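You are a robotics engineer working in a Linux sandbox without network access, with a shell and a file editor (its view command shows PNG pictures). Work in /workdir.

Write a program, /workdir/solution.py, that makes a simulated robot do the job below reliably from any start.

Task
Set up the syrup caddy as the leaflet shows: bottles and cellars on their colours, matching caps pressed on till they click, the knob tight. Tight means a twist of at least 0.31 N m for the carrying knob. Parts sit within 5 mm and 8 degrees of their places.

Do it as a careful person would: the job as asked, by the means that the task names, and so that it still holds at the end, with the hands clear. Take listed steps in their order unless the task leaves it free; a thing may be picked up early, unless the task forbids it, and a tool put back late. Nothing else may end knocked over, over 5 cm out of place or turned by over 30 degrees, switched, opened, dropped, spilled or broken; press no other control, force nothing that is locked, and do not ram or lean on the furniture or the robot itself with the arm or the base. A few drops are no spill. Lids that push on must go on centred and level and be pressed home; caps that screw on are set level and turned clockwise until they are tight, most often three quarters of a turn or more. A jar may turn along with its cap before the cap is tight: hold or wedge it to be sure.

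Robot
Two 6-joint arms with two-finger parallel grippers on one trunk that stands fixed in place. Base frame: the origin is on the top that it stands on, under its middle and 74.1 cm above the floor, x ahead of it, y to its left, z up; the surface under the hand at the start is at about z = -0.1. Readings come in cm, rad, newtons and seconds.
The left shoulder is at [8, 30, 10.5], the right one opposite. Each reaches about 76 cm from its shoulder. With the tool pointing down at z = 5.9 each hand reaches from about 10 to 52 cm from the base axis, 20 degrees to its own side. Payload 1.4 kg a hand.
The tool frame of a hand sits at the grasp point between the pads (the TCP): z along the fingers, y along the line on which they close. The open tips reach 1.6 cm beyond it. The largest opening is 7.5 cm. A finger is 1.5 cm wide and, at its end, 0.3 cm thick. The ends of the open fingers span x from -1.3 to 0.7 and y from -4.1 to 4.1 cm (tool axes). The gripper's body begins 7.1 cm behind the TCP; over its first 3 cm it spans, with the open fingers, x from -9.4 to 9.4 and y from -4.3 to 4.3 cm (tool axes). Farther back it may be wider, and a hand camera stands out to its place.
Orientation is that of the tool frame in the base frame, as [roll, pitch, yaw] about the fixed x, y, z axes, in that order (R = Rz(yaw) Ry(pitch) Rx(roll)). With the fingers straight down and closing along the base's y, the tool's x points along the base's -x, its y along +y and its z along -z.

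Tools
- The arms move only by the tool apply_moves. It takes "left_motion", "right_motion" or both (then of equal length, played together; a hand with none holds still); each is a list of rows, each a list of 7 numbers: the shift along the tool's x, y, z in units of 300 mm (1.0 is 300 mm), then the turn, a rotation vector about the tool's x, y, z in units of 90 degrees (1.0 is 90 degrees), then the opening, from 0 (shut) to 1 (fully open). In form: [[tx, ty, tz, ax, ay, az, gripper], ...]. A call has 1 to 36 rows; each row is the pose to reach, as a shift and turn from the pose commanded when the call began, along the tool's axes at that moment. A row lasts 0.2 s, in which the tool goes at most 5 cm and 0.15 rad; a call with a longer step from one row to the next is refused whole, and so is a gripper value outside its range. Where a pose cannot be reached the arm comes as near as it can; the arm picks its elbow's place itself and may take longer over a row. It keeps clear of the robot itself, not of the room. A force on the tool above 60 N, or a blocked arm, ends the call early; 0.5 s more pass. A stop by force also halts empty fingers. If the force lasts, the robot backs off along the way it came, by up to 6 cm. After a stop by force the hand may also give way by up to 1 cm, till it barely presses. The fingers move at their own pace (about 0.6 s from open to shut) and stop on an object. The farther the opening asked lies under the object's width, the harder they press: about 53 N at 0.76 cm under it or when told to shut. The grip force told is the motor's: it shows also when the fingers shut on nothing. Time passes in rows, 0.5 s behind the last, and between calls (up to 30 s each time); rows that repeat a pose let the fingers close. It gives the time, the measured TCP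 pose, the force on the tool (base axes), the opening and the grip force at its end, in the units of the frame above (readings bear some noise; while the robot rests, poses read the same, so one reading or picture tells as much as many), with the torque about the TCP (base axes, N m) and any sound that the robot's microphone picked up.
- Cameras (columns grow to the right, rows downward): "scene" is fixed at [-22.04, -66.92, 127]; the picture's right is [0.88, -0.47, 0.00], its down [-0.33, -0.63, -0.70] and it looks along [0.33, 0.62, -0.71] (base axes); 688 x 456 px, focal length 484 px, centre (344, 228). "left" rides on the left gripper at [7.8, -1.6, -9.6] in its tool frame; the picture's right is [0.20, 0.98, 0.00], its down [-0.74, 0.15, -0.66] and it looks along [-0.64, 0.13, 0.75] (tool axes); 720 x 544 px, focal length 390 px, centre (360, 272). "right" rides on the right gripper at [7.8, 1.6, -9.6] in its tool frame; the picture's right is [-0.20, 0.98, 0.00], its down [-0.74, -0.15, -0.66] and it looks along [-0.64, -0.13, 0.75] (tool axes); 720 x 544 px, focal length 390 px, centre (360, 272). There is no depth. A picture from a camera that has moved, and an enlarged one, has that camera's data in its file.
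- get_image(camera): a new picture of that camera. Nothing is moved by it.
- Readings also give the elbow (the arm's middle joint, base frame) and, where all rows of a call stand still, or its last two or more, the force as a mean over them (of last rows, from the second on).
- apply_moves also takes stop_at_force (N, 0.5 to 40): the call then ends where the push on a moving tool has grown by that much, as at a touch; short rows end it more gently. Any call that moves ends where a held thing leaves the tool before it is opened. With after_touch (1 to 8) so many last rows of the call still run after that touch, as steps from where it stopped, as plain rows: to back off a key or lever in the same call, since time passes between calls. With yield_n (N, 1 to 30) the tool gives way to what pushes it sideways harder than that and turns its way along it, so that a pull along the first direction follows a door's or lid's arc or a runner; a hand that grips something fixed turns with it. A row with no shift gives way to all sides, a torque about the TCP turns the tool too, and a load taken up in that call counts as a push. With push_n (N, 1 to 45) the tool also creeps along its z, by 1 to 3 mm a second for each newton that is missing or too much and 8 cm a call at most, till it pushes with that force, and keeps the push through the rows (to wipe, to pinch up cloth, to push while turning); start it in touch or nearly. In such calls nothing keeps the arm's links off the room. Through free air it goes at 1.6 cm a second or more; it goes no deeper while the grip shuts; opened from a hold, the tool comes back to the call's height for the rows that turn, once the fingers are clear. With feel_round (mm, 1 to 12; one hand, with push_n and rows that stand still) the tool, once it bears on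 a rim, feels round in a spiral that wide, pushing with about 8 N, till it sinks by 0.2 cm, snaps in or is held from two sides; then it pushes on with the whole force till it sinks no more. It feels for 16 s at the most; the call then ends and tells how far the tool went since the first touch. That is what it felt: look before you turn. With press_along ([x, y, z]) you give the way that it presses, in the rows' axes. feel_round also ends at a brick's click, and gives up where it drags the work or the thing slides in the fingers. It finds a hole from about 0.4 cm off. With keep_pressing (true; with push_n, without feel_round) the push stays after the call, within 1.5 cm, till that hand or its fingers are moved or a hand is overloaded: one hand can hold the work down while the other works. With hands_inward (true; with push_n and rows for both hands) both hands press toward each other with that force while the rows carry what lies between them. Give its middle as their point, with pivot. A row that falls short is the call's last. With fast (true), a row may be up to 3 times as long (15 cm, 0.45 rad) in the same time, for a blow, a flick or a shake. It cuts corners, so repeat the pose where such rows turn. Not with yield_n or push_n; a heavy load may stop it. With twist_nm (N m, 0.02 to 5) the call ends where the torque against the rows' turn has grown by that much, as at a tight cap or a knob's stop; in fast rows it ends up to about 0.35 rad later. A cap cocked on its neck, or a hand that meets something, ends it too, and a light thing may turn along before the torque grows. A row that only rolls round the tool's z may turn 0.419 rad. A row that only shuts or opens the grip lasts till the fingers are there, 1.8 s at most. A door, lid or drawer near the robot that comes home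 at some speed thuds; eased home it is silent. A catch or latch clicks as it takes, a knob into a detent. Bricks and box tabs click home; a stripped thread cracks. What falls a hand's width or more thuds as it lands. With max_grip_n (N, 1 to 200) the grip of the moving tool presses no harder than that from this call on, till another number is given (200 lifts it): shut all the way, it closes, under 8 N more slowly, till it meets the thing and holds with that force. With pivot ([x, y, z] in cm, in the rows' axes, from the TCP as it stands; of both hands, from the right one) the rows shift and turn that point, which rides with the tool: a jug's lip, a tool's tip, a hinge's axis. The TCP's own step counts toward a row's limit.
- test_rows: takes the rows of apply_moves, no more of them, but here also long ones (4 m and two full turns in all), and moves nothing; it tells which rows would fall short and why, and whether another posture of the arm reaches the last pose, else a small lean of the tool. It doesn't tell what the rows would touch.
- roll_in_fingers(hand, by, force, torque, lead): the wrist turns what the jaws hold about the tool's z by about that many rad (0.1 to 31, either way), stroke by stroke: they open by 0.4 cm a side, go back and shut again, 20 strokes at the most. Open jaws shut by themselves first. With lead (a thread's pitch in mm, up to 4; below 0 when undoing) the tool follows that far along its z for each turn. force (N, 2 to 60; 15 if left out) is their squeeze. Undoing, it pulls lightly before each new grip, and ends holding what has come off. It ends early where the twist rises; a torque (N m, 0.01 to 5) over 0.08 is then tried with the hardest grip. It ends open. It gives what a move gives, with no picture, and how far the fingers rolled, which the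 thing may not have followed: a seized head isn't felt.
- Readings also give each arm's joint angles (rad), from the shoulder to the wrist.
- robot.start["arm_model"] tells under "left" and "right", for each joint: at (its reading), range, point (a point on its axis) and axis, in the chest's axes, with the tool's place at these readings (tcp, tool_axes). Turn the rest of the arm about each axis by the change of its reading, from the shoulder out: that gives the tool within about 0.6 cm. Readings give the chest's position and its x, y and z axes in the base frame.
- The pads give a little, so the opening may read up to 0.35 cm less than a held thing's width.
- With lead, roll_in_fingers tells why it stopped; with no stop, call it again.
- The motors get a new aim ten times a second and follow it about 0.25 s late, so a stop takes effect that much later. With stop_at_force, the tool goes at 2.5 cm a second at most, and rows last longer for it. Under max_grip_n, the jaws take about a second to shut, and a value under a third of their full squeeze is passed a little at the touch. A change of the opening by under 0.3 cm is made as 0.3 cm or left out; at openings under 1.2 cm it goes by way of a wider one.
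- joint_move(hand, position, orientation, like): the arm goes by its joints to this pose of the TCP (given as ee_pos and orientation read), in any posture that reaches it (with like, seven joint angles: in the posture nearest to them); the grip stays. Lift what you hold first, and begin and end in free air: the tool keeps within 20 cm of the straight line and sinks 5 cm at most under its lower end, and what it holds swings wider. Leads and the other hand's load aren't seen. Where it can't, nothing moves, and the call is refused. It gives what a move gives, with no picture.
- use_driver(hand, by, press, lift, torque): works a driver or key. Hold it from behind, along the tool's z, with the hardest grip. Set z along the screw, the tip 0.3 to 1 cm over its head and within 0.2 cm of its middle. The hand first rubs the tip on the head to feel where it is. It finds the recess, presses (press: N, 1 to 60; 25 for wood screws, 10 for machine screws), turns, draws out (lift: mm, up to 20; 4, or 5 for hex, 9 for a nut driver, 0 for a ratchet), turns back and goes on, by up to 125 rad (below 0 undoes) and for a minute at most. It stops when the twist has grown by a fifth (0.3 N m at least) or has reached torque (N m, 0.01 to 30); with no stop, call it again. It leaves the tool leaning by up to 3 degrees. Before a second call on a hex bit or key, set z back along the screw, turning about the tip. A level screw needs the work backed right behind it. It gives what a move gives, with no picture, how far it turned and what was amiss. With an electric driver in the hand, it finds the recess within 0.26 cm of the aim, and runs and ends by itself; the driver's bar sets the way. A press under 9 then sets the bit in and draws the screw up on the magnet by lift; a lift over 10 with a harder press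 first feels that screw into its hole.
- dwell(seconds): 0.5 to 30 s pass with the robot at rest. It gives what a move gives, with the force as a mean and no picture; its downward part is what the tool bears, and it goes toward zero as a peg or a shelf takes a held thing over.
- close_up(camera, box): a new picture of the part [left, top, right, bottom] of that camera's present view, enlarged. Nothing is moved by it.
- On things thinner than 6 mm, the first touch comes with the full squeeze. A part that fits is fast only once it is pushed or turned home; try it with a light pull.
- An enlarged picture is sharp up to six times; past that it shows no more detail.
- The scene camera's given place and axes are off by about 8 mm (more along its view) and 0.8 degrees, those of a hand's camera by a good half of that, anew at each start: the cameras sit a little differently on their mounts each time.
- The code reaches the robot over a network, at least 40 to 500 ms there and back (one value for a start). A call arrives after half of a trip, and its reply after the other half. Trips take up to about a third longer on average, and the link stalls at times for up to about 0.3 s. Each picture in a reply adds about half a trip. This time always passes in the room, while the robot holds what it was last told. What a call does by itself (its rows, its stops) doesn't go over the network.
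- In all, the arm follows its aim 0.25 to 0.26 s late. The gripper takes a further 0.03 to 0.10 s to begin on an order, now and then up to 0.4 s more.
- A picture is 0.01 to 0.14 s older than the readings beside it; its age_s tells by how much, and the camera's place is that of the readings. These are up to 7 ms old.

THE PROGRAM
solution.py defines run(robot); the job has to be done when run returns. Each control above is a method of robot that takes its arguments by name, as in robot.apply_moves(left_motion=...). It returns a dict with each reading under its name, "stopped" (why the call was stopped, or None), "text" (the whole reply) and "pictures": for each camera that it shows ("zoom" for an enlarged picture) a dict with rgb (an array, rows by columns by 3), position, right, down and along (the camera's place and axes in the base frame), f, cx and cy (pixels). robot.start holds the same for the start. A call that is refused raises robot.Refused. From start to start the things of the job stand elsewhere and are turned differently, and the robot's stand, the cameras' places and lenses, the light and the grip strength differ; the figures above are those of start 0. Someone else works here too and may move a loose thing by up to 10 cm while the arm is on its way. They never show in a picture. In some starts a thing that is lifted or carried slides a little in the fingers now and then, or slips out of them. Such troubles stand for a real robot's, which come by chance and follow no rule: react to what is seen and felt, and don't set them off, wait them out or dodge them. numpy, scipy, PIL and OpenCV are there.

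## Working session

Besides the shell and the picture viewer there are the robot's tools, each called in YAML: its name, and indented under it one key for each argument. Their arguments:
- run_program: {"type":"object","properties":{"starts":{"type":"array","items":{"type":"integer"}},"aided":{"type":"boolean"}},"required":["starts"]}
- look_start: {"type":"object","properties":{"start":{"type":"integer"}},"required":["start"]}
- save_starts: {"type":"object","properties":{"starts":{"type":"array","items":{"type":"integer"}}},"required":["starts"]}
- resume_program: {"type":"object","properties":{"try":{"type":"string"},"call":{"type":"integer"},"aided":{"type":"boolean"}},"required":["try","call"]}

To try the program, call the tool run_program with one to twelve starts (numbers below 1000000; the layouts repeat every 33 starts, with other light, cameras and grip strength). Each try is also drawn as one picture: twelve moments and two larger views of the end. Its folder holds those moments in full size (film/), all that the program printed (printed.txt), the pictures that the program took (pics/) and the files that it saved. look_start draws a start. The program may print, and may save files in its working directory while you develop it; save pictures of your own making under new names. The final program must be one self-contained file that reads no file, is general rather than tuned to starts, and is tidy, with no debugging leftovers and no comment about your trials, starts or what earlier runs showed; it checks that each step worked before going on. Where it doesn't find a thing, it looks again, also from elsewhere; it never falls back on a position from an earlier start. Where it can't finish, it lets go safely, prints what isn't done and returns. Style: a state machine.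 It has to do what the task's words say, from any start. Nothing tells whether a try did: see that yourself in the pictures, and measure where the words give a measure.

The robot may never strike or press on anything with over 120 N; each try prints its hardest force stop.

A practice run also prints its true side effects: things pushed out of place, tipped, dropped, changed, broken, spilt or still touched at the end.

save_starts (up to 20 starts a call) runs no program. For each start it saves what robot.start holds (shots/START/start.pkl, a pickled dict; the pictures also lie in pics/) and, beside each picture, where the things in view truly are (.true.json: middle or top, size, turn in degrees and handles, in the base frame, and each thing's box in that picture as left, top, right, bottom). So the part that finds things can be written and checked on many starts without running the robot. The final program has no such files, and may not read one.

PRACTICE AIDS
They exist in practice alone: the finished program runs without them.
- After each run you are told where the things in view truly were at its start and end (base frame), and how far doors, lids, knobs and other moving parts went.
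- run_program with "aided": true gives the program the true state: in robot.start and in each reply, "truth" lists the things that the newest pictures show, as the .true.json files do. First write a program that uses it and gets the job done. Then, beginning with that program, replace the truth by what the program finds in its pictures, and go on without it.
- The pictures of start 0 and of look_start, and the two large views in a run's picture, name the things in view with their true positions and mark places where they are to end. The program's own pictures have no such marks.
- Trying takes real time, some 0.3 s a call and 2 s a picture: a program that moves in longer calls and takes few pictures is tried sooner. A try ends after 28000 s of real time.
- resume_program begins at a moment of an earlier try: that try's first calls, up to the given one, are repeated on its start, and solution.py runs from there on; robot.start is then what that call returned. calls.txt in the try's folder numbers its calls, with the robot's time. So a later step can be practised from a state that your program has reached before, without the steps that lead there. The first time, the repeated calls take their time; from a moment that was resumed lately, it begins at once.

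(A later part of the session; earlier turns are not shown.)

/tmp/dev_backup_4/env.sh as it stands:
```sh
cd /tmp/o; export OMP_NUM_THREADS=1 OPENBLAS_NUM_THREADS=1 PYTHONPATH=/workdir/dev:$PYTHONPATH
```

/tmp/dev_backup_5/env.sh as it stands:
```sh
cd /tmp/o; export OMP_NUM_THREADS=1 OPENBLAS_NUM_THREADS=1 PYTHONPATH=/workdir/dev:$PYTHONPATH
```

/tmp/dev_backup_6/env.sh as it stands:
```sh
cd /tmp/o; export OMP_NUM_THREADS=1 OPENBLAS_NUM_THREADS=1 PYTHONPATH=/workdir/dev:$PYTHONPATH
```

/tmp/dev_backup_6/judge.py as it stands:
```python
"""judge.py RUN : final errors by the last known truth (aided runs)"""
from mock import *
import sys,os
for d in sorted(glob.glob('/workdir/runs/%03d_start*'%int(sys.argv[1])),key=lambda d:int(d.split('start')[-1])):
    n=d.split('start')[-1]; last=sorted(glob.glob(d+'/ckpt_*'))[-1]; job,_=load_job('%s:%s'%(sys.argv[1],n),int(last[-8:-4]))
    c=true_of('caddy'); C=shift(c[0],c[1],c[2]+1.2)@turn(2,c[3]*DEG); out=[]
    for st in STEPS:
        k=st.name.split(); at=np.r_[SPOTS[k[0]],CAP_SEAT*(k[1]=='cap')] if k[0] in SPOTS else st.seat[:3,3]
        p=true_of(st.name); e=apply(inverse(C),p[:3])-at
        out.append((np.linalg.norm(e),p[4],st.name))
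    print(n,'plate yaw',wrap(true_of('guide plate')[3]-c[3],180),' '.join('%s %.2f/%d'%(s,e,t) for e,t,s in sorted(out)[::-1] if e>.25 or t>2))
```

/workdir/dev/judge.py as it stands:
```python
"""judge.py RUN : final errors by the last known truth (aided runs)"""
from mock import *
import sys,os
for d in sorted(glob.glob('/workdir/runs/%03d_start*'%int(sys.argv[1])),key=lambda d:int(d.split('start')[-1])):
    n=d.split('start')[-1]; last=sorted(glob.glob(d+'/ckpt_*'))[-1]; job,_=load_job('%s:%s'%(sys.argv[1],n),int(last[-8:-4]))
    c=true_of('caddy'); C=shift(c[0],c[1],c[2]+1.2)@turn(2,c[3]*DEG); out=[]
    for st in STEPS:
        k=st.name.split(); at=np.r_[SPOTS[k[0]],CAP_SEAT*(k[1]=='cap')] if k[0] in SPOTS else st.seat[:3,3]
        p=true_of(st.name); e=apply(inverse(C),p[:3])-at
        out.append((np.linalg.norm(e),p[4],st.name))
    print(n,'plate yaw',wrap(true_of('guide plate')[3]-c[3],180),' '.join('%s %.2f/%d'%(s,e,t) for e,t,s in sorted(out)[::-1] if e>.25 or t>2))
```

run_program:
  starts: [100,102,103,105,106,108,111,113,114,116,117,118]
  aided: true

```text
start 100: the program ran to its end; ended at 2628 s after 948 calls; force stops 0; side effects: none; picture: runs/037_start100/film.png
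truly, at the start (base frame, cm): syrup caddy base middle [21.2, 6.8, 7.2], turned -3.0 degrees; maple syrup bottle middle [36.2, 27.9, 5.2], turned -84.0 degrees; cherry syrup bottle middle [34.7, 41.8, 5.2], turned -84.0 degrees; blueberry syrup bottle middle [35.5, 34.8, 5.2], turned -84.0 degrees; apple syrup bottle middle [28.8, 37.7, 5.2], turned -84.0 degrees; small salt cellar middle [16.2, 36.8, 4.1], turned -84.0 degrees; guide plate middle [38.0, -15.3, 2.9], turned -82.0 degrees; long spacer middle [27.5, -19.8, 3.4], turned 127.0 degrees; hotcake sign middle [21.5, -22.2, 4.1], turned -82.0 degrees; yellow pour cap middle [18.5, 27.7, 2.0], turned 82.0 degrees; red pour cap middle [24.3, 26.6, 2.0], turned -84.0 degrees; blue pour cap middle [23.5, 33.6, 2.0], turned -84.0 degrees; green pour cap middle [29.9, 30.2, 2.0], turned -84.0 degrees; carrying knob middle [26.8, -26.2, 2.3], turned -30.0 degrees; grey drying tray middle [26.5, 33.9, 0.5], turned -84.0 degrees; brown drying tray middle [31.3, -16.3, 0.8], turned -82.0 degrees
truly, at the end (base frame, cm): syrup caddy base middle [14.0, 5.4, 7.2], turned 27.0 degrees; maple syrup bottle middle [10.2, -0.8, 6.0], turned 162.0 degrees; cherry syrup bottle middle [20.9, 4.6, 6.0], turned 11.0 degrees; blueberry syrup bottle middle [7.6, 4.7, 6.0], turned -172.0 degrees; apple syrup bottle middle [26.8, 16.1, 2.2], turned 22.0 degrees; small salt cellar middle [16.1, 0.9, 4.9], turned -170.0 degrees; guide plate middle [14.4, 4.6, 5.4], turned 27.0 degrees; long spacer middle [14.5, 4.6, 10.0], turned -143.0 degrees; hotcake sign middle [21.5, -22.2, 4.1], turned -82.0 degrees; red pour cap middle [20.9, 4.6, 11.2], turned -50.0 degrees; blue pour cap middle [7.6, 4.7, 11.2], turned 93.0 degrees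; carrying knob middle [14.4, 4.6, 15.0], turned 78.0 degrees; teal t-shirt middle [26.4, -40.7, 2.2], its own corners (two of the hem, then the upper outer ends) [[23.6, -35.9, 0.3], [27.0, -41.0, 0.1], [20.6, -44.6, 0.1], [37.4, -35.1, 0.1]], the middle of its top edge [30.4, -44.9, 0.2], 22% lying open; grey drying tray middle [26.5, 33.9, 0.5], turned -84.0 degrees; red napkin middle [18.3, 60.2, 1.4], its own corners [[14.3, 62.6, 0.0], [11.3, 53.6, 1.3], [17.9, 45.7, 0.1], [28.9, 69.1, 0.0]], 37% lying open; brown drying tray middle [31.3, -16.3, 0.8], turned -82.0 degrees
tighten: the knob took only 0.20 N m
The knob is tight: 0.74 N m.
pick: stopped in row 5 (left hand): the held thing left the tool; the commanded pose is now the measured one
pick: things are not where they were
survey: stopped in row 5 (left hand): the arm was blocked; the commanded pose is now the measured one
check: the caddy is not where it was
survey: the caddy was not found again
line_up: stopped in row 8 (left hand): the held thing left the tool; the commanded pose is now the measured one
pick: things are not where they were
press: the green cap did not click
pick: the fingers did not get the green cap
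pick: the green cap was not found
pick: the green cap was not found
pick: the green cap was not found
pick: the green cap was not found
pick: the green cap was not found
Not done: the green cap is not in its place.
Not done: the sign is not in its place.

start 102: the program ran to its end; ended at 1110 s after 603 calls; force stops 0; side effects: none; picture: runs/037_start102/film.png
truly, at the start (base frame, cm): syrup caddy base middle [32.2, -0.9, 6.4], turned 86.0 degrees; maple syrup bottle middle [44.1, 14.4, 4.3], turned -98.0 degrees; cherry syrup bottle middle [46.0, 28.3, 4.3], turned -98.0 degrees; blueberry syrup bottle middle [45.1, 21.3, 4.3], turned -98.0 degrees; apple syrup bottle middle [39.3, 25.6, 4.3], turned -98.0 degrees; small salt cellar middle [26.7, 27.8, 3.2], turned -98.0 degrees; small pepper cellar middle [25.8, 15.0, 3.2], turned -165.0 degrees; guide plate middle [36.5, -26.9, 2.0], turned -98.0 degrees; short spacer middle [18.4, -22.7, 0.8], turned 68.0 degrees; long spacer middle [24.1, -17.2, 2.6], turned 112.0 degrees; hotcake sign middle [18.8, -29.0, 3.3], turned -98.0 degrees; yellow pour cap middle [34.1, 29.8, 1.2], turned -98.0 degrees; red pour cap middle [24.6, 21.5, 1.2], turned -71.0 degrees; blue pour cap middle [33.2, 22.9, 1.2], turned -98.0 degrees; green pour cap middle [38.6, 18.1, 1.2], turned -98.0 degrees; carrying knob middle [23.1, -29.8, 1.5], turned -88.0 degrees
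truly, at the end (base frame, cm): syrup caddy base middle [32.3, -0.9, 6.4], turned 86.0 degrees; maple syrup bottle middle [35.5, -7.1, 5.1], turned -125.0 degrees; cherry syrup bottle middle [36.5, 4.7, 5.1], turned -2.0 degrees; blueberry syrup bottle middle [29.5, -6.6, 5.1], turned -98.0 degrees; apple syrup bottle middle [30.3, 5.4, 5.1], turned -155.0 degrees; small salt cellar middle [37.1, -1.4, 4.0], turned -72.0 degrees; small pepper cellar middle [29.2, -0.7, 4.0], turned 78.0 degrees; guide plate middle [33.1, -1.0, 4.5], turned -94.0 degrees; long spacer middle [33.1, -1.0, 9.2], turned 159.0 degrees; hotcake sign middle [25.4, -0.5, 4.1], turned -94.0 degrees; yellow pour cap middle [35.5, -7.1, 10.4], turned 145.0 degrees; red pour cap middle [36.5, 4.7, 10.4], turned -27.0 degrees; blue pour cap middle [29.5, -6.6, 10.4], turned -172.0 degrees; green pour cap middle [30.3, 5.4, 10.4], turned -143.0 degrees; carrying knob middle [33.1, -1.0, 14.2], turned -7.0 degrees; teal t-shirt middle [18.4, -49.8, 1.3], its own corners (two of the hem, then the upper outer ends) [[16.8, -44.5, -0.6], [19.0, -50.3, -0.7], [11.9, -52.2, -0.8], [30.4, -47.0, -0.7]], the middle of its top edge [21.3, -54.8, -0.7], 22% lying open
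The knob is tight: 0.55 N m.
The caddy is set up.

start 103: the program ran to its end; ended at 1138 s after 614 calls; force stops 0; side effects: none; picture: runs/037_start103/film.png
truly, at the start (base frame, cm): syrup caddy base middle [26.3, -12.2, 7.1], turned -176.0 degrees; maple syrup bottle middle [39.9, 9.4, 5.0], turned -82.0 degrees; cherry syrup bottle middle [39.7, 22.6, 5.0], turned -79.0 degrees; blueberry syrup bottle middle [38.9, 16.3, 5.0], turned -82.0 degrees; apple syrup bottle middle [32.2, 18.9, 5.0], turned -82.0 degrees; small salt cellar middle [20.7, 20.9, 3.9], turned 113.0 degrees; small pepper cellar middle [22.5, 8.7, 3.9], turned -63.0 degrees; guide plate middle [43.4, -32.5, 2.7], turned -82.0 degrees; long spacer middle [33.6, -29.6, 3.3], turned -102.0 degrees; hotcake sign middle [26.9, -39.4, 4.0], turned -82.0 degrees; yellow pour cap middle [26.1, 21.6, 1.9], turned -82.0 degrees; red pour cap middle [28.0, 7.7, 1.9], turned -82.0 degrees; blue pour cap middle [27.0, 14.7, 1.9], turned -82.0 degrees; green pour cap middle [33.5, 11.5, 1.9], turned -82.0 degrees; carrying knob middle [30.8, -40.5, 2.2], turned -3.0 degrees; brown drying tray middle [36.7, -33.5, 0.6], turned -82.0 degrees
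truly, at the end (base frame, cm): syrup caddy base middle [26.3, -12.1, 7.1], turned -176.0 degrees; maple syrup bottle middle [31.9, -7.9, 5.8], turned -94.0 degrees; cherry syrup bottle middle [20.0, -8.7, 5.8], turned -107.0 degrees; blueberry syrup bottle middle [32.5, -14.2, 5.8], turned -59.0 degrees; apple syrup bottle middle [20.3, -14.9, 5.8], turned -109.0 degrees; small salt cellar middle [25.9, -7.2, 4.7], turned 42.0 degrees; small pepper cellar middle [26.4, -15.3, 4.7], turned -46.0 degrees; guide plate middle [26.2, -11.3, 5.2], turned 3.0 degrees; long spacer middle [26.1, -11.3, 9.8], turned -85.0 degrees; hotcake sign middle [26.7, -19.0, 4.8], turned 3.0 degrees; yellow pour cap middle [31.9, -7.8, 11.1], turned -110.0 degrees; red pour cap middle [20.0, -8.7, 11.1], turned -27.0 degrees; blue pour cap middle [32.5, -14.2, 11.1], turned -139.0 degrees; green pour cap middle [20.3, -14.9, 11.1], turned -102.0 degrees; carrying knob middle [26.2, -11.3, 14.8], turned 42.0 degrees; red napkin middle [20.9, 41.1, 1.2], its own corners [[16.9, 43.4, -0.1], [14.2, 34.3, 1.1], [21.0, 26.6, 0.0], [31.3, 50.4, -0.1]], 37% lying open
The knob is tight: 0.52 N m.
The caddy is set up.

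start 105: the program ran to its end; ended at 1332 s after 666 calls; force stops 0; side effects: none; picture: runs/037_start105/film.png
truly, at the start (base frame, cm): syrup caddy base middle [38.7, 6.4, 7.1], turned 86.0 degrees; maple syrup bottle middle [41.4, 25.7, 5.1], turned -81.0 degrees; cherry syrup bottle middle [39.3, 39.6, 5.1], turned -81.0 degrees; blueberry syrup bottle middle [40.3, 32.7, 5.1], turned -81.0 degrees; apple syrup bottle middle [33.6, 35.1, 5.1], turned -81.0 degrees; small salt cellar middle [20.3, 30.4, 4.0], turned 95.0 degrees; small pepper cellar middle [23.6, 24.6, 4.0], turned 13.0 degrees; guide plate middle [51.5, -24.0, 2.7], turned 105.0 degrees; short spacer middle [38.1, -13.5, 1.6], turned 23.0 degrees; long spacer middle [31.5, -21.9, 3.3], turned 77.0 degrees; hotcake sign middle [28.2, -23.1, 4.0], turned -83.0 degrees; yellow pour cap middle [27.4, 37.7, 1.9], turned -81.0 degrees; red pour cap middle [29.6, 23.9, 1.9], turned -81.0 degrees; blue pour cap middle [22.4, 36.5, 1.9], turned -80.0 degrees; green pour cap middle [35.0, 27.8, 1.9], turned -81.0 degrees; carrying knob middle [33.4, -26.8, 2.2], turned 87.0 degrees
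truly, at the end (base frame, cm): syrup caddy base middle [36.3, 6.2, 7.1], turned 73.0 degrees; maple syrup bottle middle [38.1, -0.6, 5.9], turned -128.0 degrees; cherry syrup bottle middle [41.6, 10.6, 5.9], turned -24.0 degrees; blueberry syrup bottle middle [32.3, 1.2, 5.9], turned -105.0 degrees; apple syrup bottle middle [35.9, 12.4, 5.9], turned 20.0 degrees; small salt cellar middle [41.1, 4.7, 4.8], turned 63.0 degrees; small pepper cellar middle [33.4, 7.1, 4.8], turned -132.0 degrees; guide plate middle [37.1, 6.0, 5.3], turned 73.0 degrees; long spacer middle [37.2, 5.9, 9.9], turned -179.0 degrees; hotcake sign middle [29.7, 8.1, 4.8], turned 73.0 degrees; yellow pour cap middle [38.1, -0.6, 11.1], turned 165.0 degrees; red pour cap middle [41.6, 10.6, 11.1], turned -1.0 degrees; blue pour cap middle [32.3, 1.2, 11.1], turned -7.0 degrees; green pour cap middle [35.9, 12.4, 11.1], turned -1.0 degrees; carrying knob middle [37.1, 6.0, 14.9], turned 137.0 degrees; teal t-shirt middle [33.1, -43.4, 2.0], its own corners (two of the hem, then the upper outer ends) [[30.2, -38.6, 0.2], [33.8, -43.7, 0.0], [27.4, -47.3, 0.0], [44.0, -37.7, 0.0]], the middle of its top edge [37.2, -47.5, 0.0], 22% lying open
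pick: things are not where they were
The knob is tight: 0.49 N m.
The caddy is set up.

start 106: the program ran to its end; ended at 1475 s after 675 calls; force stops 0; side effects: none; picture: runs/037_start106/film.png
truly, at the start (base frame, cm): syrup caddy base middle [20.7, -12.0, 6.6], turned -162.0 degrees; maple syrup bottle middle [38.8, 8.2, 4.6], turned -85.0 degrees; cherry syrup bottle middle [39.1, 23.9, 4.6], turned -129.0 degrees; blueberry syrup bottle middle [38.2, 15.2, 4.6], turned -85.0 degrees; apple syrup bottle middle [31.6, 18.1, 4.6], turned -85.0 degrees; small salt cellar middle [18.9, 17.5, 3.5], turned -85.0 degrees; small pepper cellar middle [19.6, 9.6, 3.5], turned -85.0 degrees; guide plate middle [40.2, -33.8, 2.3], turned -85.0 degrees; short spacer middle [25.2, -29.5, 1.1], turned 152.0 degrees; long spacer middle [29.7, -34.0, 2.8], turned -165.0 degrees; hotcake sign middle [23.4, -39.8, 3.5], turned -85.0 degrees; yellow pour cap middle [25.4, 19.4, 1.4], turned 1.0 degrees; red pour cap middle [26.8, 7.2, 1.4], turned -85.0 degrees; blue pour cap middle [26.2, 14.1, 1.4], turned -85.0 degrees; green pour cap middle [32.5, 10.7, 1.4], turned -85.0 degrees; carrying knob middle [29.5, -41.3, 1.7], turned -85.0 degrees
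truly, at the end (base frame, cm): syrup caddy base middle [20.8, -11.9, 6.6], turned -163.0 degrees; maple syrup bottle middle [25.4, -6.3, 5.4], turned -164.0 degrees; cherry syrup bottle middle [13.8, -9.9, 5.4], turned -128.0 degrees; blueberry syrup bottle middle [26.9, -12.3, 5.4], turned -69.0 degrees; apple syrup bottle middle [15.6, -15.7, 5.4], turned -113.0 degrees; small salt cellar middle [19.4, -7.1, 4.3], turned -127.0 degrees; small pepper cellar middle [21.6, -14.9, 4.3], turned -61.0 degrees; guide plate middle [20.5, -11.1, 4.8], turned 17.0 degrees; long spacer middle [20.5, -11.1, 9.4], turned -141.0 degrees; hotcake sign middle [22.7, -18.5, 4.3], turned 17.0 degrees; yellow pour cap middle [25.4, -6.3, 10.6], turned -86.0 degrees; red pour cap middle [13.8, -9.9, 10.6], turned -17.0 degrees; blue pour cap middle [26.9, -12.3, 10.6], turned -145.0 degrees; green pour cap middle [15.6, -15.7, 10.6], turned -106.0 degrees; carrying knob middle [20.5, -11.1, 14.4], turned 1.0 degrees; red napkin middle [21.5, 40.9, 0.8], its own corners [[17.5, 43.4, -0.6], [14.4, 34.4, 0.7], [20.8, 26.4, -0.5], [32.3, 49.6, -0.6]], 37% lying open
The knob is tight: 0.52 N m.
insert: the red bottle does not go in
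The caddy is set up.

start 108: the program ran to its end; ended at 1152 s after 616 calls; force stops 0; side effects: none; picture: runs/037_start108/film.png
truly, at the start (base frame, cm): syrup caddy base middle [29.5, 5.3, 6.3], turned -85.0 degrees; maple syrup bottle middle [44.5, 23.5, 4.2], turned -85.0 degrees; cherry syrup bottle middle [43.4, 37.5, 4.2], turned -85.0 degrees; blueberry syrup bottle middle [46.2, 31.5, 4.2], turned 9.0 degrees; apple syrup bottle middle [37.0, 38.0, 4.2], turned -79.0 degrees; small salt cellar middle [23.1, 37.7, 3.1], turned 117.0 degrees; small pepper cellar middle [30.1, 30.2, 3.1], turned -98.0 degrees; guide plate middle [45.7, -18.5, 1.9], turned -85.0 degrees; short spacer middle [26.6, -13.8, 0.7], turned -143.0 degrees; long spacer middle [34.4, -19.5, 2.5], turned -85.0 degrees; hotcake sign middle [28.8, -24.4, 3.2], turned -85.0 degrees; yellow pour cap middle [31.4, 36.5, 1.1], turned -85.0 degrees; red pour cap middle [32.5, 22.5, 1.1], turned -85.0 degrees; blue pour cap middle [24.5, 19.7, 1.1], turned 74.0 degrees; green pour cap middle [38.3, 26.0, 1.1], turned -85.0 degrees; carrying knob middle [35.6, -24.6, 1.4], turned 144.0 degrees
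truly, at the end (base frame, cm): syrup caddy base middle [29.1, 5.3, 6.3], turned -87.0 degrees; maple syrup bottle middle [24.9, 11.0, 5.0], turned -120.0 degrees; cherry syrup bottle middle [25.6, -0.7, 5.0], turned 164.0 degrees; blueberry syrup bottle middle [31.1, 11.2, 5.0], turned 115.0 degrees; apple syrup bottle middle [31.4, -0.5, 5.0], turned -128.0 degrees; small salt cellar middle [24.5, 5.3, 3.9], turned -46.0 degrees; small pepper cellar middle [32.3, 5.3, 3.9], turned -58.0 degrees; guide plate middle [28.3, 5.3, 4.4], turned -88.0 degrees; long spacer middle [28.3, 5.4, 9.1], turned -59.0 degrees; hotcake sign middle [36.0, 5.7, 4.0], turned -87.0 degrees; yellow pour cap middle [24.9, 11.0, 10.3], turned -161.0 degrees; red pour cap middle [25.6, -0.7, 10.3], turned 139.0 degrees; blue pour cap middle [31.1, 11.2, 10.3], turned 102.0 degrees; green pour cap middle [31.4, -0.5, 10.3], turned -105.0 degrees; carrying knob middle [28.3, 5.3, 14.1], turned -165.0 degrees; teal t-shirt middle [33.0, -44.8, 1.2], its own corners (two of the hem, then the upper outer ends) [[30.2, -40.0, -0.7], [33.6, -45.2, -0.8], [27.1, -48.6, -0.9], [44.1, -39.5, -0.8]], the middle of its top edge [36.8, -49.1, -0.8], 22% lying open
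The knob is tight: 0.54 N m.
pick: the fingers did not get the blue cap
The caddy is set up.

start 111: the program ran to its end; ended at 1155 s after 607 calls; force stops 0; side effects: none; picture: runs/037_start111/film.png
truly, at the start (base frame, cm): syrup caddy base middle [30.6, 4.5, 7.2], turned -90.0 degrees; maple syrup bottle middle [48.2, 21.4, 5.1], turned -92.0 degrees; cherry syrup bottle middle [48.7, 35.4, 5.1], turned -92.0 degrees; blueberry syrup bottle middle [48.5, 28.4, 5.1], turned -92.0 degrees; apple syrup bottle middle [28.0, 24.8, 5.1], turned -137.0 degrees; small salt cellar middle [31.0, 31.1, 4.0], turned -76.0 degrees; small pepper cellar middle [28.5, 37.7, 4.0], turned 67.0 degrees; guide plate middle [44.6, -20.5, 2.8], turned -92.0 degrees; short spacer middle [28.9, -14.1, 1.6], turned -176.0 degrees; long spacer middle [26.6, -18.3, 3.4], turned -17.0 degrees; hotcake sign middle [27.2, -24.5, 4.1], turned -92.0 degrees; yellow pour cap middle [36.7, 35.8, 2.0], turned -92.0 degrees; red pour cap middle [34.9, 22.6, 2.0], turned 39.0 degrees; blue pour cap middle [36.5, 28.8, 2.0], turned -92.0 degrees; green pour cap middle [42.3, 24.6, 2.0], turned -92.0 degrees; carrying knob middle [33.1, -26.7, 2.3], turned -92.0 degrees
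truly, at the end (base frame, cm): syrup caddy base middle [30.3, 4.4, 7.2], turned -91.0 degrees; maple syrup bottle middle [26.8, 10.4, 5.9], turned -124.0 degrees; cherry syrup bottle middle [26.1, -1.2, 5.9], turned 175.0 degrees; blueberry syrup bottle middle [32.9, 10.0, 5.9], turned -71.0 degrees; apple syrup bottle middle [32.3, -1.7, 5.9], turned -154.0 degrees; small salt cellar middle [25.5, 4.7, 4.8], turned 124.0 degrees; small pepper cellar middle [33.3, 4.2, 4.8], turned 87.0 degrees; guide plate middle [29.5, 4.4, 5.3], turned -93.0 degrees; long spacer middle [29.4, 4.5, 10.0], turned -42.0 degrees; hotcake sign middle [37.2, 4.2, 4.9], turned -91.0 degrees; yellow pour cap middle [26.8, 10.4, 11.2], turned -163.0 degrees; red pour cap middle [26.1, -1.2, 11.2], turned 22.0 degrees; blue pour cap middle [32.9, 10.0, 11.2], turned -57.0 degrees; green pour cap middle [32.3, -1.7, 11.2], turned -132.0 degrees; carrying knob middle [29.5, 4.4, 15.0], turned -1.0 degrees; teal t-shirt middle [29.0, -45.2, 2.1], its own corners (two of the hem, then the upper outer ends) [[26.8, -40.1, 0.2], [29.6, -45.6, 0.1], [22.7, -48.3, 0.0], [40.6, -41.2, 0.1]], the middle of its top edge [32.3, -49.9, 0.1], 22% lying open
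The knob is tight: 0.51 N m.
The caddy is set up.

start 113: the program ran to its end; ended at 1309 s after 657 calls; force stops 0; side effects: none; picture: runs/037_start113/film.png
truly, at the start (base frame, cm): syrup caddy base middle [41.4, -1.1, 6.3], turned 97.0 degrees; maple syrup bottle middle [47.8, 16.2, 4.3], turned -94.0 degrees; cherry syrup bottle middle [48.8, 30.2, 4.3], turned -94.0 degrees; blueberry syrup bottle middle [48.3, 23.2, 4.3], turned -94.0 degrees; apple syrup bottle middle [42.2, 27.1, 4.3], turned -94.0 degrees; small salt cellar middle [30.8, 27.4, 3.2], turned -161.0 degrees; small pepper cellar middle [30.9, 22.2, 3.2], turned 80.0 degrees; guide plate middle [42.8, -25.5, 2.0], turned -94.0 degrees; long spacer middle [31.5, -24.8, 2.5], turned -94.0 degrees; hotcake sign middle [25.2, -28.8, 3.2], turned -94.0 degrees; yellow pour cap middle [36.8, 31.0, 1.1], turned -94.0 degrees; red pour cap middle [31.6, 15.4, 1.1], turned -92.0 degrees; blue pour cap middle [36.3, 24.0, 1.1], turned -94.0 degrees; green pour cap middle [42.0, 19.6, 1.1], turned -94.0 degrees; carrying knob middle [29.5, -34.3, 1.4], turned 140.0 degrees; grey drying tray middle [39.3, 23.8, -0.4], turned -94.0 degrees
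truly, at the end (base frame, cm): syrup caddy base middle [41.4, -1.2, 6.3], turned 97.0 degrees; maple syrup bottle middle [46.0, -6.7, 5.1], turned -42.0 degrees; cherry syrup bottle middle [44.6, 5.3, 5.1], turned -176.0 degrees; blueberry syrup bottle middle [39.7, -7.2, 5.1], turned -67.0 degrees; small salt cellar middle [46.3, -0.4, 4.0], turned 109.0 degrees; small pepper cellar middle [38.3, -1.5, 4.0], turned -18.0 degrees; guide plate middle [42.2, -1.1, 4.4], turned -83.0 degrees; long spacer middle [42.3, -1.1, 9.1], turned -101.0 degrees; hotcake sign middle [34.7, -2.1, 4.0], turned -83.0 degrees; yellow pour cap middle [46.0, -6.7, 10.3], turned -88.0 degrees; red pour cap middle [44.6, 5.3, 10.3], turned -63.0 degrees; blue pour cap middle [39.7, -7.2, 10.3], turned 168.0 degrees; green pour cap middle [38.3, 4.6, 10.3], turned -139.0 degrees; carrying knob middle [42.3, -1.1, 14.1], turned -149.0 degrees; teal t-shirt middle [26.3, -49.6, 1.2], its own corners (two of the hem, then the upper outer ends) [[24.3, -44.4, -0.6], [26.8, -50.1, -0.8], [19.9, -52.5, -0.8], [38.0, -46.0, -0.8]], the middle of its top edge [29.5, -54.4, -0.8], 22% lying open; red napkin middle [35.7, 51.2, 0.5], its own corners [[32.2, 54.3, -0.9], [27.7, 45.9, 0.4], [32.9, 37.0, -0.8], [47.8, 58.1, -0.9]], 37% lying open
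The knob is tight: 0.50 N m.
The caddy is set up.

start 114: the program ran to its end; ended at 1078 s after 227 calls; force stops 0; side effects: none; picture: runs/037_start114/film.png
truly, at the start (base frame, cm): syrup caddy base middle [37.0, 5.9, 6.9], turned -79.0 degrees; maple syrup bottle middle [45.0, 23.1, 4.9], turned -86.0 degrees; cherry syrup bottle middle [44.0, 37.0, 4.9], turned -86.0 degrees; blueberry syrup bottle middle [44.5, 30.1, 4.9], turned -86.0 degrees; apple syrup bottle middle [38.0, 33.1, 4.9], turned -86.0 degrees; small salt cellar middle [26.1, 19.2, 3.8], turned 84.0 degrees; small pepper cellar middle [39.6, 20.2, 3.8], turned -18.0 degrees; guide plate middle [45.2, -19.6, 2.6], turned -86.0 degrees; short spacer middle [31.9, -15.0, 1.4], turned -85.0 degrees; long spacer middle [34.0, -20.3, 3.1], turned -86.0 degrees; hotcake sign middle [28.3, -25.2, 3.8], turned -86.0 degrees; yellow pour cap middle [32.1, 36.2, 1.7], turned -86.0 degrees; red pour cap middle [25.6, 27.3, 1.7], turned 45.0 degrees; blue pour cap middle [31.7, 30.9, 1.7], turned -166.0 degrees; green pour cap middle [38.8, 25.7, 1.7], turned -86.0 degrees; carrying knob middle [34.4, -26.8, 2.0], turned -86.0 degrees
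truly, at the end (base frame, cm): syrup caddy base middle [37.0, 5.9, 6.9], turned -79.0 degrees; maple syrup bottle middle [45.0, 23.1, 4.9], turned -86.0 degrees; cherry syrup bottle middle [44.0, 37.0, 4.9], turned -86.0 degrees; blueberry syrup bottle middle [44.5, 30.1, 4.9], turned -86.0 degrees; apple syrup bottle middle [38.0, 33.1, 4.9], turned -86.0 degrees; small salt cellar middle [26.1, 19.2, 3.8], turned 84.0 degrees; small pepper cellar middle [39.6, 20.2, 3.8], turned -18.0 degrees; guide plate middle [45.2, -19.6, 2.6], turned -86.0 degrees; short spacer middle [36.2, 5.7, 2.2], turned -126.0 degrees; long spacer middle [34.0, -20.3, 3.1], turned -86.0 degrees; hotcake sign middle [28.3, -25.2, 3.8], turned -86.0 degrees; yellow pour cap middle [32.1, 36.2, 1.7], turned -86.0 degrees; red pour cap middle [25.6, 27.3, 1.7], turned 45.0 degrees; blue pour cap middle [31.7, 30.9, 1.7], turned -166.0 degrees; green pour cap middle [38.8, 25.7, 1.7], turned -86.0 degrees; carrying knob middle [34.4, -26.8, 2.0], turned -86.0 degrees
insert: stopped in row 8 (left hand): the held thing left the tool; the commanded pose is now the measured one
pick: the short spacer was not found
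pick: the short spacer was not found
pick: the short spacer was not found
pick: the short spacer was not found
pick: no hand can take the short spacer to its place
pick: no hand can take the short spacer to its place
pick: no hand can take the short spacer to its place
pick: no hand can take the short spacer to its place
Not done: the short spacer is not in its place.
Not done: the guide plate is not in its place.
Not done: the black cellar is not in its place.
Not done: the white cellar is not in its place.
Not done: the long spacer is not in its place.
Not done: the knob is not in its place.
Not done: the green bottle is not in its place.
Not done: the blue bottle is not in its place.
Not done: the red bottle is not in its place.
Not done: the yellow bottle is not in its place.
Not done: the green cap is not in its place.
Not done: the blue cap is not in its place.
Not done: the red cap is not in its place.
Not done: the yellow cap is not in its place.
Not done: the sign is not in its place.

start 116: the program ran to its end; ended at 1237 s after 647 calls; force stops 0; side effects: none; picture: runs/037_start116/film.png
truly, at the start (base frame, cm): syrup caddy base middle [29.4, 4.0, 6.6], turned -105.0 degrees; maple syrup bottle middle [41.7, 21.1, 4.5], turned -91.0 degrees; cherry syrup bottle middle [42.0, 35.1, 4.5], turned -91.0 degrees; blueberry syrup bottle middle [41.8, 28.1, 4.5], turned -91.0 degrees; apple syrup bottle middle [35.6, 31.7, 4.5], turned -91.0 degrees; small salt cellar middle [24.7, 36.0, 3.4], turned 34.0 degrees; small pepper cellar middle [29.0, 19.4, 3.4], turned 118.0 degrees; guide plate middle [39.5, -26.7, 2.2], turned 1.0 degrees; long spacer middle [20.0, -15.6, 2.8], turned 43.0 degrees; hotcake sign middle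 [20.6, -26.9, 3.5], turned -89.0 degrees; yellow pour cap middle [30.0, 35.4, 1.4], turned -91.0 degrees; red pour cap middle [21.7, 30.1, 1.4], turned -149.0 degrees; blue pour cap middle [27.5, 26.4, 1.4], turned -3.0 degrees; green pour cap middle [35.8, 19.7, 1.4], turned -171.0 degrees; carrying knob middle [26.6, -28.8, 1.7], turned -89.0 degrees; grey drying tray middle [32.9, 28.3, -0.1], turned -91.0 degrees
truly, at the end (base frame, cm): syrup caddy base middle [29.4, 4.0, 6.6], turned -105.0 degrees; maple syrup bottle middle [27.3, 10.8, 5.3], turned -136.0 degrees; cherry syrup bottle middle [24.1, -0.6, 5.3], turned 163.0 degrees; blueberry syrup bottle middle [33.0, 9.1, 5.3], turned 66.0 degrees; apple syrup bottle middle [29.9, -2.3, 5.3], turned -143.0 degrees; small salt cellar middle [24.8, 5.3, 4.2], turned -148.0 degrees; small pepper cellar middle [32.5, 3.1, 4.2], turned 170.0 degrees; guide plate middle [28.6, 4.2, 4.7], turned 74.0 degrees; long spacer middle [28.5, 4.2, 9.3], turned 103.0 degrees; hotcake sign middle [35.8, 2.1, 4.3], turned -105.0 degrees; yellow pour cap middle [27.3, 10.8, 10.6], turned 142.0 degrees; red pour cap middle [24.1, -0.6, 10.6], turned 30.0 degrees; blue pour cap middle [33.0, 9.1, 10.6], turned 20.0 degrees; green pour cap middle [29.9, -2.3, 10.6], turned -154.0 degrees; carrying knob middle [28.6, 4.2, 14.3], turned -18.0 degrees; teal t-shirt middle [23.1, -45.7, 1.5], its own corners (two of the hem, then the upper outer ends) [[20.9, -40.6, -0.4], [23.7, -46.1, -0.5], [16.9, -48.8, -0.6], [34.7, -41.6, -0.5]], the middle of its top edge [26.5, -50.3, -0.5], 22% lying open
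The knob is tight: 0.53 N m.
The caddy is set up.

start 117: the program ran to its end; ended at 1215 s after 624 calls; force stops 0; side effects: none; picture: runs/037_start117/film.png
truly, at the start (base frame, cm): syrup caddy base middle [23.0, -23.2, 7.1], turned -113.0 degrees; maple syrup bottle middle [44.7, -10.9, 5.0], turned -103.0 degrees; cherry syrup bottle middle [47.9, 2.7, 5.0], turned -103.0 degrees; blueberry syrup bottle middle [46.3, -4.1, 5.0], turned -103.0 degrees; apple syrup bottle middle [40.9, 0.7, 5.0], turned -103.0 degrees; small salt cellar middle [29.5, 6.2, 3.9], turned 31.0 degrees; small pepper cellar middle [28.7, -3.3, 3.9], turned -136.0 degrees; guide plate middle [32.8, -50.7, 2.7], turned -104.0 degrees; short spacer middle [23.3, -42.6, 1.5], turned 11.0 degrees; long spacer middle [18.0, -56.3, 3.3], turned -151.0 degrees; hotcake sign middle [14.9, -50.9, 4.0], turned -104.0 degrees; yellow pour cap middle [36.2, 5.4, 1.9], turned -103.0 degrees; red pour cap middle [33.0, -8.2, 1.9], turned -103.0 degrees; blue pour cap middle [34.6, -1.4, 1.9], turned -103.0 degrees; green pour cap middle [39.5, -6.6, 1.9], turned -103.0 degrees; carrying knob middle [17.2, -40.8, 2.2], turned 138.0 degrees
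truly, at the end (base frame, cm): syrup caddy base middle [22.6, -23.1, 7.1], turned -115.0 degrees; maple syrup bottle middle [21.6, -16.3, 5.8], turned -23.0 degrees; cherry syrup bottle middle [16.7, -27.0, 5.8], turned -83.0 degrees; blueberry syrup bottle middle [27.2, -18.5, 5.8], turned -137.0 degrees; apple syrup bottle middle [22.4, -29.4, 5.8], turned 114.0 degrees; small salt cellar middle [18.3, -21.3, 4.7], turned -23.0 degrees; small pepper cellar middle [25.3, -24.4, 4.7], turned 103.0 degrees; guide plate middle [21.8, -22.7, 5.2], turned -115.0 degrees; short spacer middle [21.7, -22.7, 2.3], turned 49.0 degrees; long spacer middle [21.9, -22.8, 9.9], turned -71.0 degrees; hotcake sign middle [28.8, -26.0, 5.5], turned 65.0 degrees; yellow pour cap middle [21.6, -16.3, 11.1], turned -30.0 degrees; red pour cap middle [16.7, -27.0, 11.1], turned 30.0 degrees; blue pour cap middle [27.2, -18.5, 11.1], turned -98.0 degrees; green pour cap middle [22.4, -29.4, 11.1], turned 179.0 degrees; carrying knob middle [21.8, -22.7, 14.9], turned -123.0 degrees
pick: things are not where they were
The knob is tight: 0.49 N m.
line_up: the right arm fell short
The caddy is set up.

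start 118: the program ran to its end; ended at 1415 s after 639 calls; force stops 0; side effects: none; picture: runs/037_start118/film.png
truly, at the start (base frame, cm): syrup caddy base middle [36.6, -2.2, 6.4], turned 178.0 degrees; maple syrup bottle middle [48.3, 14.2, 4.3], turned -96.0 degrees; cherry syrup bottle middle [49.8, 28.2, 4.3], turned -96.0 degrees; blueberry syrup bottle middle [49.1, 21.2, 4.3], turned -96.0 degrees; apple syrup bottle middle [43.2, 25.3, 4.3], turned -96.0 degrees; small salt cellar middle [30.0, 24.6, 3.2], turned 92.0 degrees; small pepper cellar middle [28.6, 15.5, 3.2], turned 29.0 degrees; guide plate middle [41.7, -27.3, 2.0], turned -96.0 degrees; hotcake sign middle [24.0, -29.9, 3.3], turned -96.0 degrees; yellow pour cap middle [36.4, 30.6, 1.2], turned 165.0 degrees; red pour cap middle [39.4, 13.0, 1.2], turned 79.0 degrees; blue pour cap middle [37.1, 22.5, 1.2], turned -96.0 degrees; green pour cap middle [42.7, 17.9, 1.2], turned -96.0 degrees; carrying knob middle [27.7, -33.4, 1.5], turned 173.0 degrees; brown drying tray middle [34.9, -26.6, -0.1], turned -96.0 degrees; grey drying tray middle [40.1, 22.2, -0.3], turned -96.0 degrees
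truly, at the end (base frame, cm): syrup caddy base middle [36.6, -2.3, 6.4], turned 178.0 degrees; maple syrup bottle middle [42.6, 1.2, 5.1], turned 117.0 degrees; cherry syrup bottle middle [30.7, 2.1, 5.1], turned -136.0 degrees; blueberry syrup bottle middle [42.3, -5.0, 5.1], turned -99.0 degrees; apple syrup bottle middle [30.5, -4.2, 5.1], turned 140.0 degrees; small salt cellar middle [36.7, 2.7, 4.0], turned 21.0 degrees; small pepper cellar middle [36.4, -5.6, 4.0], turned 50.0 degrees; guide plate middle [36.6, -1.5, 4.5], turned -3.0 degrees; long spacer middle [36.6, -1.5, 9.1], turned -177.0 degrees; hotcake sign middle [36.1, -9.0, 5.5], turned 178.0 degrees; yellow pour cap middle [42.6, 1.2, 10.4], turned -132.0 degrees; red pour cap middle [30.7, 2.1, 10.4], turned 113.0 degrees; blue pour cap middle [42.3, -5.0, 10.4], turned -128.0 degrees; green pour cap middle [30.5, -4.2, 10.4], turned 170.0 degrees; carrying knob middle [36.7, -1.5, 14.1], turned -112.0 degrees; teal t-shirt middle [24.3, -50.8, 1.3], its own corners (two of the hem, then the upper outer ends) [[22.5, -45.5, -0.6], [24.9, -51.2, -0.7], [17.8, -53.4, -0.8], [36.2, -47.6, -0.7]], the middle of its top edge [27.3, -55.7, -0.7], 22% lying open
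pick: stopped in row 7 (right hand): the held thing left the tool; the commanded pose is now the measured one
The knob is tight: 0.55 N m.
The caddy is set up.
```

```bash
cd /workdir/dev; python judge.py 37; for s in 117 118; do echo == $s; sed -n '/pick sign/,$p' ../runs/037_start$s/trace.txt | cut -c1-260; done
```

```text
100 plate yaw 0.0 sign 35.39/0 green bottle 10.55/91 green cap 8.41/0 black cellar 0.26/0
102 plate yaw 0.0 yellow cap 0.28/0 yellow bottle 0.28/0
103 plate yaw -1.0 
105 plate yaw 0.0 red cap 0.27/0 red bottle 0.27/0
106 plate yaw 0.0 blue cap 0.31/0 blue bottle 0.31/0
108 plate yaw -1.0 green cap 0.32/0 green bottle 0.32/0 white cellar 0.32/0
111 plate yaw -2.0 blue cap 0.41/0 blue bottle 0.41/0 red cap 0.38/0 red bottle 0.38/0 yellow cap 0.30/0 yellow bottle 0.30/0
113 plate yaw 0.0 blue cap 0.28/0 blue bottle 0.28/0 white cellar 0.25/0
114 plate yaw -7.0 red bottle 38.96/0 sign 35.93/0 knob 34.98/0 green bottle 32.75/0 red cap 30.77/0 guide plate 27.01/0 long spacer 26.96/0 green cap 26.92/0 yellow cap 26.78/0 blue cap 21.78/0 blue bottle 19.00/0 yellow bottle 17.73/0 white cellar 15.52/0 black cellar 13.72/0
116 plate yaw -1.0 sign 0.29/4
117 plate yaw 0.0 yellow cap 0.29/0 yellow bottle 0.29/0 green cap 0.27/0 green bottle 0.27/0 sign 0.06/16
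118 plate yaw -1.0 sign 1.44/0 red cap 0.30/0 red bottle 0.30/0 blue cap 0.29/0 blue bottle 0.29/0
== 117
[594|1150|141] ===== pick sign
[594|1150|141] grasp right rank 0 score -0.37 tilt 8 take -0.05 set -0.29 slide 0.0 False
[597|1160|142] shot 108 right
[597|1160|142] hover (84, 0.9047619047619048) [ 0.02 -0.02 -0.    0.    0.   -0.  ]
[597|1160|142] review [] 0 0
[599|1162|142] shot 109 right
[599|1162|142] hover (84, 0.9166666666666666) [-0.01 -0.03 -0.01  0.   -0.   -0.  ]
[599|1162|142] review [] 0 0
[600|1164|142]    settle [0.21 0.1  0.16] [-0.17  0.19  0.17 -0.24  0.39 -0.1 ]
[601|1165|142]    settle [-0.03 -0.07 -0.  ] [-0.34  0.16  0.2  -0.15 -0.15 -0.36]
[602|1167|142] gripped 0.32 0.40 31.50 [ 0.02  0.02 -0.14]
[603|1169|142] ===== line_up sign
[606|1177|143] shot 110 right
[606|1177|143] in hand (38, 0.71, array([-0.15,  0.06,  0.02,  0.37,  0.61, -0.3 ])) (32, 0.97, array([-0.48, -0.07,  0.9 ,  0.09,  0.11, -1.18])) [ 28.9 -26.1   3.4  64.    0. ]
[606|1177|143] follow (489, 0.61, array([-0.13, -0.05, -0.05,  0.04,  0.13, -0.06])) (489, 0.63, array([-0.17, -0.05, -0.06,  0.08,  0.32, -0.13]))
[606|1177|144] review [] 389 0.90
[606|1177|144]    settle [ 0.36  0.24 -0.87] [ 0.14 -0.26  0.13 -0.01 -0.07 -0.41]
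[607|1180|144]    settle [0.07 0.05 0.05] [-0.33 -0.43  0.4  -0.11 -0.45 -0.26]
[608|1180|144] shot 111 right
[608|1180|144] in hand (35, 0.86, array([-0.02,  0.  ,  0.03, -0.08, -0.02, -0.4 ])) (36, 0.94, array([-0.11, -0.06,  0.34, -0.56,  2.18,  0.54])) [ 28.6 -26.2   4.3  65.    0. ]
[608|1180|144] follow (518, 0.87, array([-0.03, -0.02,  0.01, -0.08,  0.01, -0.15])) (518, 0.85, array([-0.03, -0.03,  0.01, -0.08,  0.01, -0.18]))
[608|1180|145] review [('blue bottle', 49, 0.59)] 490 0.88
[608|1180|145] ===== insert sign
[608|1180|145] corner 1 1.69 1.36
[608|1180|145]    settle [-0.19 -0.45  0.49] [-0.33 -0.43  0.4  -0.11 -0.45 -0.26]
[609|1184|145]    settle [-0.06  0.1  -0.01] [-0.48 -0.27  0.27 -0.01 -0.44 -0.62]
[610|1185|145]    settle [-0.06  0.07  0.1 ] [-0.37 -0.08  0.38 -0.22 -0.2  -0.52]
[612|1188|145] peck 0 [0. 0.] [-0.03  0.09  0.32] [ 0.02 -0.03 -0.59] [ 0.1 -0.1 -0.8]
[613|1192|145] stood [-0.08 -0.04 -0.82] [-0.1 -0.4 -0.3]
[614|1193|145] down 0.00 [ 0.04 -0.08  0.37] [1.1 1.1 5.4]
[614|1193|145] ===== release sign
[616|1196|145] ===== check sign
[617|1196|145] shot 112 right
[617|1196|145] follow (547, 0.85, array([-0.01, -0.01, -0.01, -0.01, -0.  ,  0.06])) (547, 0.85, array([-0.01, -0.01, -0.01, -0.01,  0.  ,  0.07]))
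[617|1196|146] check (64, 0.453125) [0. 0. 0.] 0.00 [ 28.8 -26.    1.   65.   16. ] [  21.87  -22.76   -0.2  -115.      0.  ]
[617|1196|146] review [('sign', 64, 0.45)] 441 0.81
[619|1203|146] shot 113 right
[619|1203|147] follow (138, 0.3, array([ 0.01,  0.02, -0.02,  0.02,  0.  ,  0.02])) (133, 0.49, array([-0.03, -0.11,  0.11,  0.37, -0.  , -3.75]))
[619|1203|147] check (81, 0.48148148148148145) [0. 0. 0.] 0.00 [ 28.8 -26.    1.   65.   16. ] [  21.87  -22.76   -0.2  -115.      0.  ]
[619|1203|147] review [('sign', 81, 0.48)] 81 0.48
[621|1207|147] shot 114 right
[621|1207|148] follow (303, 0.39, array([ 0.06,  0.02,  0.04,  0.03, -0.03, -0.12])) (301, 0.37, array([ 0.05,  0.03,  0.07,  0.06,  0.08, -0.38]))
[621|1207|148] check (81, 0.12345679012345678) [0. 0. 0.] 0.00 [ 28.8 -26.    1.   65.   16. ] [  21.87  -22.76   -0.2  -115.      0.  ]
[621|1207|148] review [('green bottle', 29, 0.57), ('sign', 81, 0.12)] 240 0.48
[623|1211|148] shot 115 right
[623|1211|149] follow (244, 0.69, array([ 0.04,  0.01, -0.06, -0.01,  0.04, -0.1 ])) (236, 0.65, array([ 0.04,  0.03, -0.09,  0.  ,  0.12, -0.01]))
[623|1211|149] check (81, 0.13580246913580246) [0. 0. 0.] 0.00 [ 28.8 -26.    1.   65.   16. ] [  21.87  -22.76   -0.2  -115.      0.  ]
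[623|1211|149] review [('sign', 81, 0.14)] 205 0.73
[623|1211|149] ===== next_step sign
[623|1211|149] ===== finish None
[624|1215|149] ===== report None
[624|1215|149] memory 418.60
== 118
[616|1361|129] ===== pick sign
[616|1361|129] grasp right rank 0 score -0.77 tilt 8 take -0.09 set -0.65 slide 0.0 False
[619|1372|129] shot 110 right
[619|1372|130] hover (84, 0.9285714285714286) [-0.01 -0.01 -0.    0.   -0.    0.  ]
[619|1372|130] review [] 0 0
[621|1374|130] shot 111 right
[621|1374|130] hover (84, 0.8690476190476191) [-0.01  0.   -0.03  0.   -0.    0.  ]
[621|1374|130] review [] 0 0
[622|1377|130]    settle [-0.04  0.03  0.19] [-0.31  0.02  0.41 -0.51 -0.25 -0.31]
[623|1379|130] gripped 0.33 0.40 31.50 [-0.02  0.09  0.07]
[624|1382|130] ===== line_up sign
[626|1386|130] shot 112 right
[626|1386|131] in hand (41, 0.78, array([-0.01,  0.02,  0.05,  0.43, -0.12,  0.28])) (40, 0.93, array([-0.36, -0.07,  0.8 , -0.06,  1.62, -0.49])) [ 36.4  -9.1   2.6 177.    1. ]
[626|1386|131] follow (633, 0.57, array([ 0.04, -0.14, -0.05,  0.05, -0.04,  0.09])) (628, 0.66, array([ 0.07, -0.17, -0.04, -0.07, -0.15,  0.13]))
[626|1386|131] review [] 548 0.85
[626|1386|132]    settle [ 0.21 -0.05 -0.84] [-0.04 -0.28  0.1  -0.22  0.24 -0.02]
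[627|1390|132]    settle [0.12 0.16 0.15] [-0.32 -0.54  0.82 -0.57 -0.21 -0.33]
[629|1391|132] shot 113 right
[629|1391|132] in hand (40, 0.9, array([-0.01, -0.  ,  0.02, -0.03,  0.09, -0.01])) (41, 0.9, array([-0.02, -0.04,  0.28, -0.99,  3.9 ,  0.78])) [ 35.8  -9.    3.1 178.    1. ]
[629|1391|132] follow (660, 0.82, array([-0.09,  0.02,  0.04, -0.14, -0.08, -0.2 ])) (666, 0.83, array([-0.09,  0.02,  0.04, -0.14, -0.06, -0.2 ]))
[629|1391|133] review [] 572 0.83
[629|1391|133] ===== insert sign
[629|1391|133] corner -1 1.52 1.60
[629|1391|133]    settle [-0.82  0.1   0.35] [-0.26 -0.4   0.02 -0.1   0.04 -0.08]
[630|1396|133]    settle [0.08 0.04 0.05] [-0.31 -0.55  0.36 -0.31 -0.27 -0.43]
[631|1398|133]    settle [-0.02  0.04  0.08] [-0.38 -0.63  0.65 -0.58 -0.41 -0.44]
[633|1401|133] peck 0 [0. 0.] [0.03 0.08 0.46] [-0.06  0.18 -0.47] [-0.5  0.1  0.5]
[634|1405|133] stood [-0.01  0.05 -0.64] [-3.  -1.7 -0.8]
[635|1406|133] down 0.00 [0.04 0.1  0.7 ] [1.6 0.  5.5]
[635|1406|133] ===== release sign
[637|1409|133] ===== check sign
[638|1409|133] shot 114 right
[638|1409|133] follow (696, 0.82, array([-0.03,  0.01, -0.  , -0.06, -0.05, -0.11])) (696, 0.82, array([-0.03,  0.  , -0.  , -0.06, -0.05, -0.12]))
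[638|1409|134] check (66, 0.6818181818181818) [-0.38 -0.03  0.05] 1.00 [ 36.1  -9.    1.7 178.    0. ] [ 36.63  -1.5   -0.9  178.     0.  ]
[638|1409|134] review [] 582 0.83
[638|1409|134] ===== next_step sign
[638|1409|134] ===== finish None
[639|1415|134] ===== report None
[639|1415|134] memory 425.96
```

```bash
cd /workdir/dev; . env.sh; cat /workdir/dev/t10.py; python /workdir/dev/t10.py 3 600 37:117:110 37:117:112 37:117:114 37:118:112 37:118:113 37:118:114
```

```text
"""t10.py cols width RUN:START:SHOT ... : shots with the model at the next checkpoint drawn in"""
from mock import *
from mont import mont
import sys,re
ims=[]
for a in sys.argv[3:]:
    run,n=a.rsplit(':',1); n=int(n)
    call=int(re.search(r'\[(\d+)\|[^\]]*\] shot %d '%n,open(rundir(run)+'/trace.txt').read()).group(1))
    cs=sorted(int(f[-8:-4]) for f in glob.glob(rundir(run)+'/ckpt_*')); c=next((c for c in cs if c>=call),cs[-1])
    job,_=load_job(run,c); shot=load_shot(run,n,job.scene); d=shot.raw
    extra=[(job.scene.things[d['load']].shape,inverse(shot.model.eye())@d['load_pose'])] if d['load'] else []
    im=draw_scene(shot,job.scene,2,extra); cv2.putText(im,a,(6,1070),0,1.5,(0,255,255),3); ims.append(im)
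cv2.imwrite('/workdir/pics/m.png',mont(ims,int(sys.argv[1]),int(sys.argv[2])))
```

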